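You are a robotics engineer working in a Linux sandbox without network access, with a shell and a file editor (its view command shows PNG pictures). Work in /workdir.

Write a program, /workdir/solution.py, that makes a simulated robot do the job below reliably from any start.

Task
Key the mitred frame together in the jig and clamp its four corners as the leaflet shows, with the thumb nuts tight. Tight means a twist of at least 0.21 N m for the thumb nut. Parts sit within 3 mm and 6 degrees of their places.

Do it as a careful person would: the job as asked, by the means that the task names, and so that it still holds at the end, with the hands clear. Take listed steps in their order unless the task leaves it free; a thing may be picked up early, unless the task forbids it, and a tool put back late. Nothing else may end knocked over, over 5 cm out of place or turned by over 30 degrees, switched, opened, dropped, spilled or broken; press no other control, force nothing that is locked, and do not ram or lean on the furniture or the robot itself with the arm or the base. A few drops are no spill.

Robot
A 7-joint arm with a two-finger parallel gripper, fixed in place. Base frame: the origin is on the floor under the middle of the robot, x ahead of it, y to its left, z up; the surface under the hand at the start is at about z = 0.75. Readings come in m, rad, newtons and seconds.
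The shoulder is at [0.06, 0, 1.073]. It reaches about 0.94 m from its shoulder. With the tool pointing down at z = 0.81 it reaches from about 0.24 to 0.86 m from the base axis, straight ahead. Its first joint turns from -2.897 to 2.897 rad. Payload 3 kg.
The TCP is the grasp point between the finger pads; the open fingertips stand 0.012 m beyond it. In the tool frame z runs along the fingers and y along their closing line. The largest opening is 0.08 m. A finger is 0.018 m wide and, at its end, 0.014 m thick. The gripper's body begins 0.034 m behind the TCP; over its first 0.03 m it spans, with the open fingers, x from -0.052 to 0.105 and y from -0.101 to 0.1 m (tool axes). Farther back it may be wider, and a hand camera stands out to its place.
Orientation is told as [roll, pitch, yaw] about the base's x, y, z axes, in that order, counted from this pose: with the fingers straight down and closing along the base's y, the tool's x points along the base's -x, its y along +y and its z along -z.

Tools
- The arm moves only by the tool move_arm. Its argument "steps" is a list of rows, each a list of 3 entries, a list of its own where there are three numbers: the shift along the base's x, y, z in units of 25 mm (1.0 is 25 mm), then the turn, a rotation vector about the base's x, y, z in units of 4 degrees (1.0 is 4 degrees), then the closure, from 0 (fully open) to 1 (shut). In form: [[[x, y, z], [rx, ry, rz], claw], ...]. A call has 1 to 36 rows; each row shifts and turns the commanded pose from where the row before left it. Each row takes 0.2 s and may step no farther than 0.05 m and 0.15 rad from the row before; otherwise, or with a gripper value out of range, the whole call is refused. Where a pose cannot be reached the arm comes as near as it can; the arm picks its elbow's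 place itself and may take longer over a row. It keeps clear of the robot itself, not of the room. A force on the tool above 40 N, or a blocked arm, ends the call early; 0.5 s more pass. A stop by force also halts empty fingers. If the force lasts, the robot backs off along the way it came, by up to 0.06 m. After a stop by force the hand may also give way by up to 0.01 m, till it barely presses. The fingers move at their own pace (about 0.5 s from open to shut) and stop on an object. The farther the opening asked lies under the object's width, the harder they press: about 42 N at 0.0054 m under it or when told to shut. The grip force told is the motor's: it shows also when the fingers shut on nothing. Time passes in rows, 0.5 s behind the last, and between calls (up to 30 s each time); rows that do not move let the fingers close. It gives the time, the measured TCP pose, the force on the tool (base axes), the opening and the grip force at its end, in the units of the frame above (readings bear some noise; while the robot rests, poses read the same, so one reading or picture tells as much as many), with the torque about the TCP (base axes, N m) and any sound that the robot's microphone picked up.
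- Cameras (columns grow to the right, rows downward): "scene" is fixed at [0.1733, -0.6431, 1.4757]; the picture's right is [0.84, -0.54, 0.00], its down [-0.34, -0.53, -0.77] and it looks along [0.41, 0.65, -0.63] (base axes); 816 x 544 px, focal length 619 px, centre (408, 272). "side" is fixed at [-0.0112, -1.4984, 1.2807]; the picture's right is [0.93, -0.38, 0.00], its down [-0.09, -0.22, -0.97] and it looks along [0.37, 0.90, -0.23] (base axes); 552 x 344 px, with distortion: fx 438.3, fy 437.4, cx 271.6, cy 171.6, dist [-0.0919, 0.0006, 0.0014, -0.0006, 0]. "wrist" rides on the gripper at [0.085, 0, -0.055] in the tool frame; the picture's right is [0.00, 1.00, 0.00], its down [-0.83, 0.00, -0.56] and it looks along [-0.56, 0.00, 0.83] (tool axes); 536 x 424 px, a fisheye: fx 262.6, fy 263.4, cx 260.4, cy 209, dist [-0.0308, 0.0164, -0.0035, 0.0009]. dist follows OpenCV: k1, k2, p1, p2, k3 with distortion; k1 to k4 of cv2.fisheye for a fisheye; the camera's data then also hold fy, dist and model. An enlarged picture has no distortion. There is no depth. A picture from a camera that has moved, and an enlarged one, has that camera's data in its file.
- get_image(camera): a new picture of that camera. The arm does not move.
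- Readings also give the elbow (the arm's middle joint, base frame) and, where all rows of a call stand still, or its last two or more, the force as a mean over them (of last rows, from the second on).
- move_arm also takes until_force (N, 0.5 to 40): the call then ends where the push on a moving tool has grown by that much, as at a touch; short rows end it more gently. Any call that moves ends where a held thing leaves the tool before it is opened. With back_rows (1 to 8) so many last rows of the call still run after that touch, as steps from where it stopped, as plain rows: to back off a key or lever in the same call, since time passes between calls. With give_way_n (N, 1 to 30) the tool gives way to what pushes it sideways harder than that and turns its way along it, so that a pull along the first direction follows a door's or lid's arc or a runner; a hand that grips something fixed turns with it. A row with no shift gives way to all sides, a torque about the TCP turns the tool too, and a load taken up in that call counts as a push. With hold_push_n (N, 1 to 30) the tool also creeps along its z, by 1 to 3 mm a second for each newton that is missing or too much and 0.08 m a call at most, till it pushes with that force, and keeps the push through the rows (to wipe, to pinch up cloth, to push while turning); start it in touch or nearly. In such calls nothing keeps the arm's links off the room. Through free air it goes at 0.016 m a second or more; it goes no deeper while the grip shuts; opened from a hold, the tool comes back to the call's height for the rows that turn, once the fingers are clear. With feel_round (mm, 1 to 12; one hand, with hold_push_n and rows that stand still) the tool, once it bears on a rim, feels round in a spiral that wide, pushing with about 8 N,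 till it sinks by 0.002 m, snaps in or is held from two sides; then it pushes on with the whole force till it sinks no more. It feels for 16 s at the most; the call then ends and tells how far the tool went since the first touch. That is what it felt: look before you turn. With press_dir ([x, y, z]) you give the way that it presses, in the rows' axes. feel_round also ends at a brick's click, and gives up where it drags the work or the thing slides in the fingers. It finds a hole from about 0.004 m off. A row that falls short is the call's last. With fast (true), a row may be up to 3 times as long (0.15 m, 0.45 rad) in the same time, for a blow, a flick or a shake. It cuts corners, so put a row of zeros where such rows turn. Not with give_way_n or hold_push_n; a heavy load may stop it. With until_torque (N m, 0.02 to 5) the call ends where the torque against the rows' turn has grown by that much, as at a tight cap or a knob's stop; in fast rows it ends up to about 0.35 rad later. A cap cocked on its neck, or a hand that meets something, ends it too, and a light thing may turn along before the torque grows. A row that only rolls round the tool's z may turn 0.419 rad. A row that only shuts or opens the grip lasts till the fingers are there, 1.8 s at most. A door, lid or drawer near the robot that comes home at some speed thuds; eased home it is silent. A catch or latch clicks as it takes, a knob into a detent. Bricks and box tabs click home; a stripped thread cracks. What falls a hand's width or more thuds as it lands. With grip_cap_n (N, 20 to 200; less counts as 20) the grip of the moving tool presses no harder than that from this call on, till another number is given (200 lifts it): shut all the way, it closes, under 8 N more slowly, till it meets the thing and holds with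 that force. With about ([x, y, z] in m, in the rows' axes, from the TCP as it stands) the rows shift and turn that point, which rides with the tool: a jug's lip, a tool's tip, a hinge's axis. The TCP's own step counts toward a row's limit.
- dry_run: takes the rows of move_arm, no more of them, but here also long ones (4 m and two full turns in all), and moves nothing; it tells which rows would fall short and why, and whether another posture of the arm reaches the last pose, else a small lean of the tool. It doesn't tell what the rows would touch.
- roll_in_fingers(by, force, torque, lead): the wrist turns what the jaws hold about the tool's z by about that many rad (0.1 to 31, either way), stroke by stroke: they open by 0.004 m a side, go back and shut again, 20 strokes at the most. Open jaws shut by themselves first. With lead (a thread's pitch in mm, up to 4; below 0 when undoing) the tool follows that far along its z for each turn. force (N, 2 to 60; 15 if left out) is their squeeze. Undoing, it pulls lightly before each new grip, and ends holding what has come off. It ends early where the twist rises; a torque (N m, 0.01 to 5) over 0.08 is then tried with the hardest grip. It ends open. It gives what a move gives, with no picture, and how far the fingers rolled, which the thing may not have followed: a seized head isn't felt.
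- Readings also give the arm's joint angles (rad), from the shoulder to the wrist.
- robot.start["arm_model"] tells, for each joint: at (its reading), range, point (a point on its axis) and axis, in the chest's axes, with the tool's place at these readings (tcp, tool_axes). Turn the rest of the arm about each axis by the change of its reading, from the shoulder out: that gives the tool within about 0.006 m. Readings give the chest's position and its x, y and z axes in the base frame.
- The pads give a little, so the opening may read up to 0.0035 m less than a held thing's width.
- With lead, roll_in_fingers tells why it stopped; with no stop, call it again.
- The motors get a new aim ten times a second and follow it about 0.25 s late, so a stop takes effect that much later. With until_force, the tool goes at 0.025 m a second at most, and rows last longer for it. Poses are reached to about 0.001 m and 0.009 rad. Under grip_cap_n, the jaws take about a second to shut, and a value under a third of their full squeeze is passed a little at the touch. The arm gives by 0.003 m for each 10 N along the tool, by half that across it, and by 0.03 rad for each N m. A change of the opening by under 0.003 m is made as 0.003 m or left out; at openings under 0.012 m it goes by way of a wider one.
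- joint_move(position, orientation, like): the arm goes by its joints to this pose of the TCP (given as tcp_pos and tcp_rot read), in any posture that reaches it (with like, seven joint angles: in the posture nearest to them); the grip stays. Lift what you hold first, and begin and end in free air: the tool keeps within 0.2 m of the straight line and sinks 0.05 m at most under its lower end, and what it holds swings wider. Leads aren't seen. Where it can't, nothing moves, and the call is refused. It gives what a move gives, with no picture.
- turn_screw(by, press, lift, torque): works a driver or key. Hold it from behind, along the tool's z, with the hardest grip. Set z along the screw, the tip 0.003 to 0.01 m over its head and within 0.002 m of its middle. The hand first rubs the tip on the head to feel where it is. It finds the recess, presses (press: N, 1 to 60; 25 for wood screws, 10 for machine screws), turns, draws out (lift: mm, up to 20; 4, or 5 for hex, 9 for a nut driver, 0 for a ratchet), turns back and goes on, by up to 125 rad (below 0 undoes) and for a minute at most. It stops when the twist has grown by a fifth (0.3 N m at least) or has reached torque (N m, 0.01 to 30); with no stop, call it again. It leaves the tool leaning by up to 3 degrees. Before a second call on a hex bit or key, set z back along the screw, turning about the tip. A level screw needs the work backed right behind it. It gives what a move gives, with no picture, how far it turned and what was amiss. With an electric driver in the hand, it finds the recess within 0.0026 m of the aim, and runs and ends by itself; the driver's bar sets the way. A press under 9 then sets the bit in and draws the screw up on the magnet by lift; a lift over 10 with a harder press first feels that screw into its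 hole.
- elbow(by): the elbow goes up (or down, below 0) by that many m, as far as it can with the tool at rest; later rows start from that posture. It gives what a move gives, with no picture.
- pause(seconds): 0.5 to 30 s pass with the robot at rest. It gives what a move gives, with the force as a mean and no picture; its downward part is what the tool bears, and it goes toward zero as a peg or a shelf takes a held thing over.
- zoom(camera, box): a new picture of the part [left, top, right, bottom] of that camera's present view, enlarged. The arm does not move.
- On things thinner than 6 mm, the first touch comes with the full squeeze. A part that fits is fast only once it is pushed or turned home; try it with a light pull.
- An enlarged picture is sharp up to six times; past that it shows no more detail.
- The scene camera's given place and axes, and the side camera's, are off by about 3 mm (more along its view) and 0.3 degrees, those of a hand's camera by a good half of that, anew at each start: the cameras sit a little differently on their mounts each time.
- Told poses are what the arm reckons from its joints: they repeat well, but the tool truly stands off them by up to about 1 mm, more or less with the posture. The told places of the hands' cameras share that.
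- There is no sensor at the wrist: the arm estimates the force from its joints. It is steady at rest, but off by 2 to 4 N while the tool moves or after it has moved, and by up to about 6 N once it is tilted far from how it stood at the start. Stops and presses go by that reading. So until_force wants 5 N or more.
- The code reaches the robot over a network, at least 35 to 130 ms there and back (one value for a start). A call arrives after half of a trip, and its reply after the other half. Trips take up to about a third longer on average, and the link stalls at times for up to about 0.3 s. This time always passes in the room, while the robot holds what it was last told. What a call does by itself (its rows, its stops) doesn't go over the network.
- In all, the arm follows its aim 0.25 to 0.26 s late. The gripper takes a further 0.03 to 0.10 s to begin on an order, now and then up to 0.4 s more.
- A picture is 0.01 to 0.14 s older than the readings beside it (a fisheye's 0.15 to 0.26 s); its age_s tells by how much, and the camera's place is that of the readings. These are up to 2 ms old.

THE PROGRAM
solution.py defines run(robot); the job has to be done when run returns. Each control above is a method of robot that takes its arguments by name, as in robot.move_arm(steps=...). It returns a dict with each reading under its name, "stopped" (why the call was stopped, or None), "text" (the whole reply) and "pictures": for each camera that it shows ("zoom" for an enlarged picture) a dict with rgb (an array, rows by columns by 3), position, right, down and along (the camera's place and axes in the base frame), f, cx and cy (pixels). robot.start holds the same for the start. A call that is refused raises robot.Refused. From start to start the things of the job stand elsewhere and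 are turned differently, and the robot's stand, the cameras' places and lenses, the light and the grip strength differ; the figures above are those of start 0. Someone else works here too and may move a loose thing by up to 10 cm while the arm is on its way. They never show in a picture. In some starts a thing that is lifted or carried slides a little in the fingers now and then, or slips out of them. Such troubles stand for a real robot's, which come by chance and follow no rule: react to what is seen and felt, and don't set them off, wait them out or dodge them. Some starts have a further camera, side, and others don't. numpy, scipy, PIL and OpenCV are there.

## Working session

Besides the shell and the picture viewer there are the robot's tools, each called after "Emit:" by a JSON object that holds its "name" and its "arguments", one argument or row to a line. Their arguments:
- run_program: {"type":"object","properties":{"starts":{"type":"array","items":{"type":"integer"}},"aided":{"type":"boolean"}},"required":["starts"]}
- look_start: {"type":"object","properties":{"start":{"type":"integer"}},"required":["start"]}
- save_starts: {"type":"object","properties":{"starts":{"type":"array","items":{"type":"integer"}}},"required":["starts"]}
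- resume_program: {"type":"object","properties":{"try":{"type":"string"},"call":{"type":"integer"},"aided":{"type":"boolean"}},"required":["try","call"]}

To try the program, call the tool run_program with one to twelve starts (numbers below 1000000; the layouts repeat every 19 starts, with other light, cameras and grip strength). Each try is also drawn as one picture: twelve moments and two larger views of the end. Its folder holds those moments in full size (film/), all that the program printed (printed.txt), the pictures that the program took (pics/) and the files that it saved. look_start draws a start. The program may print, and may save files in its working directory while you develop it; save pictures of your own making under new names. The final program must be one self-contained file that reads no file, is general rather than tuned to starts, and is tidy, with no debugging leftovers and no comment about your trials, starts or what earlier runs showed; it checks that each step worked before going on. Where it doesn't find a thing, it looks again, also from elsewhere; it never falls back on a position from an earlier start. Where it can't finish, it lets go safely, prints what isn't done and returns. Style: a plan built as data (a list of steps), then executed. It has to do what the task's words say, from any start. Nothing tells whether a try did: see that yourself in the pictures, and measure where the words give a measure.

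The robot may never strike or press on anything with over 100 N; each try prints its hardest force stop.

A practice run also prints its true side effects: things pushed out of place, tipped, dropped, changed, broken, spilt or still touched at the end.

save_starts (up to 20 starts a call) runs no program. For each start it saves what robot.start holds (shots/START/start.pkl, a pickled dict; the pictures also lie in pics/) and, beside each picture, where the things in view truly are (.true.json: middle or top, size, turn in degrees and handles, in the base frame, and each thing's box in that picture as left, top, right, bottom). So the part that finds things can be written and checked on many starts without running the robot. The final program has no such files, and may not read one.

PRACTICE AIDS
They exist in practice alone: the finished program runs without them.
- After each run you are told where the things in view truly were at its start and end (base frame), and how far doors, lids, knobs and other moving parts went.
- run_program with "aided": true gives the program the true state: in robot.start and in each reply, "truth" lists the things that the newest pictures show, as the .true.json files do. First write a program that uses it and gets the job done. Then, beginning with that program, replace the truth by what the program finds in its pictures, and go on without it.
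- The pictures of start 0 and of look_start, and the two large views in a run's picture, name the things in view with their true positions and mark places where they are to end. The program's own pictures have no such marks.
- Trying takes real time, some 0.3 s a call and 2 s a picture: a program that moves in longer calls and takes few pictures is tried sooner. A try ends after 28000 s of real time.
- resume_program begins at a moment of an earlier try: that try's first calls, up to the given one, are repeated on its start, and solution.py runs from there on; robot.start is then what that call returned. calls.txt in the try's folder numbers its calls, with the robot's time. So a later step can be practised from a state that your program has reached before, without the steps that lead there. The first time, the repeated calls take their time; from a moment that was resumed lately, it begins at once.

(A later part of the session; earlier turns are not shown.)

View /workdir/runs/066_start275/film.png

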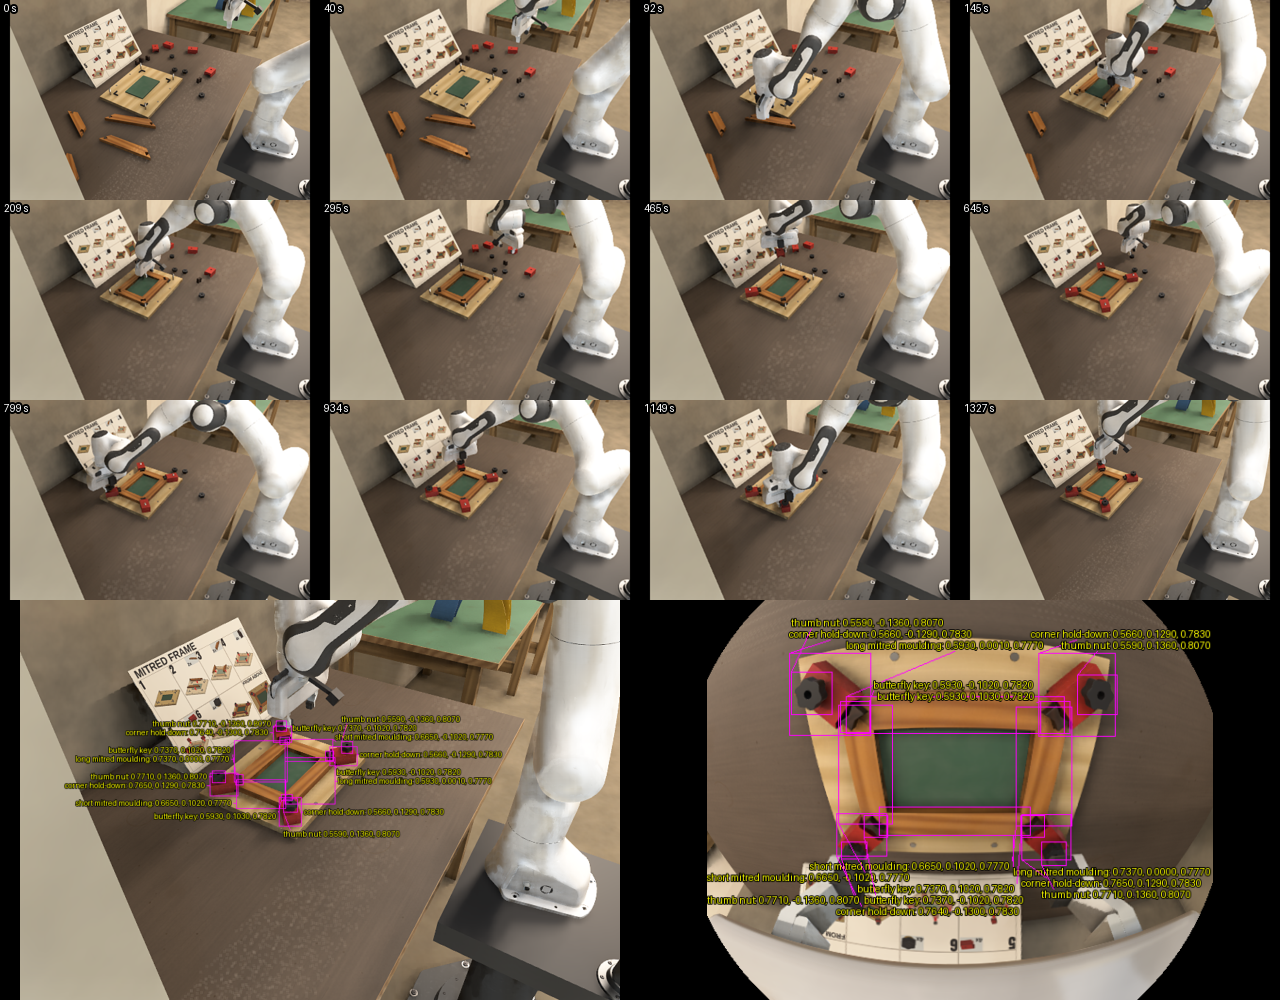

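```bash
cd /workdir; ls runs/066_start275; grep -n -i -E "stop|force" runs/066_start275/calls.txt | grep -v until_force | head -20; echo ...; head -5 runs/066_start275/calls.txt | cut -c1-250; tail -5 runs/066_start275/calls.txt | cut -c1-250; cat dev/build.py | head -60
```

```text
calls.txt
film
film.png
pics
printed.txt
solution.py
...
1 0.1 s get_image
2 7.0 s move_arm
3 7.0 s get_image
4 10.8 s move_arm
5 11.0 s get_image
800 1318.7 s get_image
801 1318.8 s zoom
802 1320.5 s move_arm
803 1325.6 s move_arm
804 1326.6 s move_arm
import sys,glob,os,re
src=''.join(open(f).read() for f in sorted(glob.glob('/workdir/src/[a-z]_*.py')))
hooks=open('/workdir/dev/hooks.py').read()
devsrc=''.join(l for l in src.splitlines(True) if not l.rstrip().endswith('#final'))
open('/workdir/dev/sol.py','w').write(devsrc+hooks)
if len(sys.argv)>1:
    out=devsrc+hooks
    if sys.argv[1]=='dev': pass
    elif sys.argv[1].endswith('.pkl'): out+=f"\nDEV['resume']={os.path.abspath(sys.argv[1])!r}\n"
    else: out+=open(f'/workdir/dev/tail_{sys.argv[1]}.py').read()
else:
    out=''.join(l.replace('  #final','') for l in src.splitlines(True) if not l.rstrip().endswith('#dev'))
open('/workdir/solution.py','w').write(out)
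```

```bash
cd /workdir; cat dev/tail_probe2.py; for s in 270 273 275; do tail -1 runs/066_start$s/calls.txt; done; python3 dev/build.py probe2; python3 -c "import ast;ast.parse(open('solution.py').read())"
```

```text
def things(r):
    t = r['truth']
    return t['things'] if isinstance(t, dict) else t
def run(robot):
    first_look = robot.get_image(camera='wrist')
    robot.start = dict(robot.start, pictures=first_look['pictures'])
    w = Worker(robot); a, b = w.arm, w.bench
    DEV['arm'] = a; DEV['snaps'] = False
    a.closure = 0.0
    nuts = [t for t in things(first_look) if 'nut' in str(t.get('name', t))]

    mid = np.mean([t['centre'] for t in nuts], 0)
    b.jig = flat(*mid[:2], 0.768, 0)
    b.fitted = {s: s.place for s in SLOTS}
    b.leaflet = flat(mid[0] + 0.175, mid[1], LEAFLET_FOOT, 0) @ LEAFLET_LEAN
    def true_turn(at):
        seen = [t for t in things(robot.get_image(camera='wrist')) if 'nut' in str(t.get('name', t))]
        t = min(seen, key=lambda t: np.linalg.norm(np.array(t['centre'])[:2] - at[:2]))
        return [v for k, v in t.items() if 'turn' in k or 'yaw' in k][0]
    for slot in SLOTS[-4:]:
        start, stroke = free_stroke(b.jig @ slot.place, b.obstacles(but=slot))
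        at = start[:3, 3]
        y = yaw_and_lean(start)[0] - stroke / 2
        a.set_opening(0.048)
        w.travel(hand_pose(at + UP * 0.045, y))
        t0 = true_turn(at)
        home = hand_pose(at, y + wrap(t0 * DEG - y, 60 * DEG))
        out = []
        for n in (4, 7, 10, 15):
            w.go(raised(home, 0.035)); w.come_down(home, 'nut'); a.grip(0); w0 = a.opening; t = []; g = a.reading['gripper_force']
            for _ in range(n):
                a.roll(-DEG); t.append(a.twist)
            wide = a.opening - w0
            a.grip(0.048); w.go(raised(a.goal, 0.045))
            out.append('%d deg: twist %.2f prise %.1f nut %.1f' % (n, np.mean(t[-3:]), wide * 1e3, -wrap((true_turn(at) - t0) * DEG) / DEG))
        print(slot.name, 'grip', g, 'w %.1f' % (w0 * 1e3), ' | '.join(out))
741 1168.0 s move_arm
783 1329.0 s move_arm
804 1326.6 s move_arm
```

Emit:
{"name": "resume_program", "arguments": {
  "try": "066_start275",
  "call": 804,
  "aided": true
}}

```text
start 275: the program ran to its end; ended at 1669 s after 249 calls; force stops 4, the hardest at 40 N; side effects: none; picture: runs/067_start275/film.png
truly, at the start (base frame, m): long mitred moulding middle [0.58, 0.224, 0.759], turned -162.0 degrees; short mitred moulding middle [0.63, 0.541, 0.759], turned 149.0 degrees; long mitred moulding middle [0.511, 0.351, 0.759], turned -174.0 degrees; short mitred moulding middle [0.78, 0.354, 0.759], turned 154.0 degrees; butterfly key middle [0.829, -0.181, 0.764], turned 162.0 degrees; corner hold-down middle [0.606, -0.489, 0.765], turned -159.0 degrees; butterfly key middle [0.438, -0.209, 0.764], turned 73.0 degrees; corner hold-down middle [0.777, -0.469, 0.765], turned -4.0 degrees; butterfly key middle [0.805, -0.261, 0.764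], turned 173.0 degrees; corner hold-down middle [0.415, -0.308, 0.765], turned 84.0 degrees; butterfly key middle [0.828, -0.222, 0.764], turned -1.0 degrees; corner hold-down middle [0.825, -0.382, 0.765], turned 127.0 degrees; thumb nut middle [0.544, -0.249, 0.759], turned -104.0 degrees; thumb nut middle [0.375, -0.101, 0.759], turned -140.0 degrees; thumb nut middle [0.603, -0.235, 0.759], turned 146.0 degrees; thumb nut middle [0.689, -0.359, 0.759], turned -3.0 degrees
truly, at the end (base frame, m): long mitred moulding middle [0.593, 0.001, 0.777], turned -90.0 degrees; short mitred moulding middle [0.665, 0.102, 0.777], turned 180.0 degrees; long mitred moulding middle [0.737, 0.0, 0.777], turned 90.0 degrees; short mitred moulding middle [0.665, -0.102, 0.777], turned 0.0 degrees; butterfly key middle [0.593, 0.103, 0.782], turned 46.0 degrees; corner hold-down middle [0.765, 0.129, 0.783], turned -135.0 degrees; butterfly key middle [0.737, 0.102, 0.782], turned 135.0 degrees; corner hold-down middle [0.566, -0.129, 0.783], turned 45.0 degrees; butterfly key middle [0.737, -0.102, 0.782], turned -135.0 degrees; corner hold-down middle [0.764, -0.13, 0.783], turned 135.0 degrees; butterfly key middle [0.593, -0.102, 0.782], turned 135.0 degrees; corner hold-down middle [0.566, 0.129, 0.783], turned -45.0 degrees; thumb nut middle [0.559, -0.136, 0.807], turned -62.0 degrees; thumb nut middle [0.771, -0.136, 0.807], turned 2.0 degrees; thumb nut middle [0.559, 0.136, 0.807], turned -152.0 degrees; thumb nut middle [0.771, 0.136, 0.807], turned 143.0 degrees
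far left thumb nut grip 30.5 w 28.1 4 deg: twist 0.75 prise 0.2 nut 1.0 | 7 deg: twist 0.61 prise 0.3 nut 3.0 | 10 deg: twist 0.44 prise 0.2 nut 5.0 | 15 deg: twist 0.61 prise 0.4 nut 7.0
far right thumb nut grip 30.8 w 27.9 4 deg: twist 0.55 prise 0.2 nut 1.0 | 7 deg: twist 0.53 prise 0.5 nut 3.0 | 10 deg: twist 0.71 prise 0.4 nut 5.0 | 15 deg: twist 0.47 prise 0.8 nut 7.0
near left thumb nut grip 30.8 w 28.1 4 deg: twist 0.56 prise 0.2 nut 1.0 | 7 deg: twist 0.48 prise 0.3 nut 2.0 | 10 deg: twist 0.76 prise 0.3 nut 5.0 | 15 deg: twist 0.63 prise 0.4 nut 7.0
near right thumb nut grip 31.1 w 28.1 4 deg: twist 0.33 prise 0.2 nut 1.0 | 7 deg: twist 0.52 prise 0.5 nut 2.0 | 10 deg: twist 0.51 prise 0.4 nut 4.0 | 15 deg: twist 0.44 prise 0.8 nut 7.0
```

Emit:
{"name": "resume_program", "arguments": {
  "try": "066_start270",
  "call": 741,
  "aided": true
}}

```text
start 270: the program ran to its end; ended at 1505 s after 249 calls; force stops 2, the hardest at 40 N; side effects: none; picture: runs/068_start270/film.png
truly, at the start (base frame, m): long mitred moulding middle [0.537, 0.259, 0.759], turned 180.0 degrees; short mitred moulding middle [0.665, 0.41, 0.759], turned 0.0 degrees; long mitred moulding middle [0.603, 0.345, 0.759], turned 5.0 degrees; short mitred moulding middle [0.61, 0.549, 0.759], turned 67.0 degrees; butterfly key middle [0.652, -0.307, 0.764], turned -126.0 degrees; corner hold-down middle [0.763, -0.44, 0.765], turned -24.0 degrees; butterfly key middle [0.626, -0.379, 0.764], turned -13.0 degrees; corner hold-down middle [0.556, -0.235, 0.765], turned -134.0 degrees; butterfly key middle [0.87, -0.234, 0.764], turned 7.0 degrees; corner hold-down middle [0.433, 0.031, 0.765], turned 87.0 degrees; butterfly key middle [0.785,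 -0.248, 0.764], turned 164.0 degrees; corner hold-down middle [0.329, -0.212, 0.765], turned 38.0 degrees; thumb nut middle [0.466, -0.145, 0.759], turned -37.0 degrees; thumb nut middle [0.685, -0.19, 0.759], turned 86.0 degrees; thumb nut middle [0.563, -0.319, 0.759], turned 175.0 degrees; thumb nut middle [0.447, -0.248, 0.759], turned -173.0 degrees
truly, at the end (base frame, m): long mitred moulding middle [0.593, 0.05, 0.777], turned -90.0 degrees; short mitred moulding middle [0.665, -0.052, 0.777], turned 0.0 degrees; long mitred moulding middle [0.737, 0.05, 0.777], turned 90.0 degrees; short mitred moulding middle [0.665, 0.152, 0.777], turned -180.0 degrees; butterfly key middle [0.737, -0.051, 0.782], turned -134.0 degrees; corner hold-down middle [0.566, -0.079, 0.783], turned 45.0 degrees; butterfly key middle [0.593, 0.152, 0.782], turned -135.0 degrees; corner hold-down middle [0.765, 0.179, 0.783], turned -135.0 degrees; butterfly key middle [0.593, -0.052, 0.782], turned 135.0 degrees; corner hold-down middle [0.765, -0.079, 0.783], turned 135.0 degrees; butterfly key middle [0.737, 0.152, 0.782], turned 135.0 degrees; corner hold-down middle [0.566, 0.179, 0.783], turned -45.0 degrees; thumb nut middle [0.559, 0.186, 0.807], turned 95.0 degrees; thumb nut middle [0.771, 0.186, 0.807], turned -153.0 degrees; thumb nut middle [0.771, -0.086, 0.807], turned -65.0 degrees; thumb nut middle [0.559, -0.086, 0.807], turned -55.0 degrees
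far left thumb nut grip 41.9 w 28.6 4 deg: twist 0.62 prise 0.0 nut 2.0 | 7 deg: twist 0.59 prise 0.0 nut 5.0 | 10 deg: twist 0.81 prise -0.8 nut 8.0 | 15 deg: twist 0.81 prise -1.0 nut 10.0
far right thumb nut grip 42.0 w 28.3 4 deg: twist 0.90 prise 0.2 nut 2.0 | 7 deg: twist 0.62 prise 0.0 nut 4.0 | 10 deg: twist 1.11 prise -0.5 nut 7.0 | 15 deg: twist 1.16 prise -0.2 nut 9.0
near left thumb nut grip 42.1 w 28.5 4 deg: twist 0.71 prise 0.0 nut 2.0 | 7 deg: twist 0.82 prise 0.0 nut 4.0 | 10 deg: twist 0.83 prise -0.7 nut 7.0 | 15 deg: twist 0.94 prise -0.7 nut 10.0
near right thumb nut grip 41.8 w 28.3 4 deg: twist 0.78 prise 0.0 nut 1.0 | 7 deg: twist 0.78 prise 0.0 nut 4.0 | 10 deg: twist 0.74 prise -0.5 nut 6.0 | 15 deg: twist 0.90 prise -0.5 nut 9.0
```

```bash
cd /workdir; python3 dev/build.py; cmp solution.py /tmp/final_065.py && cmp solution.py runs/066_start275/solution.py && cmp solution.py runs/065_start257/solution.py && echo identical; python3 -m py_compile solution.py && echo compiles; grep -n -i -E "truth|DEV\b|#dev|open\(|pickle|imwrite|\.save\(|start [0-9]|trial|debug" solution.py | head; grep -n -E "^(import|from) " solution.py; for d in runs/065_* runs/066_*; do echo "$d: $(tr '\n' '|' < $d/printed.txt)"; done
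```

```text
identical
compiles
10:import itertools
11:from contextlib import suppress
12:from dataclasses import dataclass
13:from functools import cached_property, partial
14:from typing import Callable
16:import cv2
17:import numpy as np
18:from scipy import ndimage
19:from scipy.spatial import cKDTree
20:from scipy.spatial.transform import Rotation
runs/065_start257: screw on the near right thumb nut: the thumb nut slipped out of the fingers|Done.|
runs/065_start258: fit the far long moulding: the long moulding is not where it was|Done.|
runs/065_start259: fit the near long moulding: the long moulding is not where it was|fit the near long moulding: the long moulding slipped out of the fingers|fit the near left hold-down: the hold-down slipped out of the fingers|screw on the far right thumb nut: the thumb nut slipped out of the fingers|screw on the near right thumb nut: the thumb nut slipped out of the fingers|Done.|
runs/065_start260: Done.|
runs/065_start261: Done.|
runs/065_start262: fit the near right hold-down: the hold-down slipped out of the fingers|fit the near right hold-down: the hold-down slipped out of the fingers|fit the near right hold-down: the hold-down slipped out of the fingers|Done.|
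runs/065_start263: Done.|
runs/065_start264: screw on the near right thumb nut: the thumb nut cannot be gripped as it lies|Done.|
runs/065_start265: screw on the far right thumb nut: the thumb nut slipped out of the fingers|Done.|
runs/066_start266: Done.|
runs/066_start267: Done.|
runs/066_start268: fit the far left hold-down: the hold-down is not where it was|Done.|
runs/066_start269: fit the far left hold-down: the hold-down slipped out of the fingers|Done.|
runs/066_start270: Done.|
runs/066_start271: fit the far long moulding: the long moulding is not where it was|fit the far left butterfly key: the butterfly key slipped out of the fingers|Done.|
runs/066_start272: fit the near long moulding: the long moulding is not where it was|Done.|
runs/066_start273: Done.|
runs/066_start274: screw on the near left thumb nut: the thumb nut is not where it was|Done.|
runs/066_start275: fit the near long moulding: the long moulding is not where it was|Done.|
```

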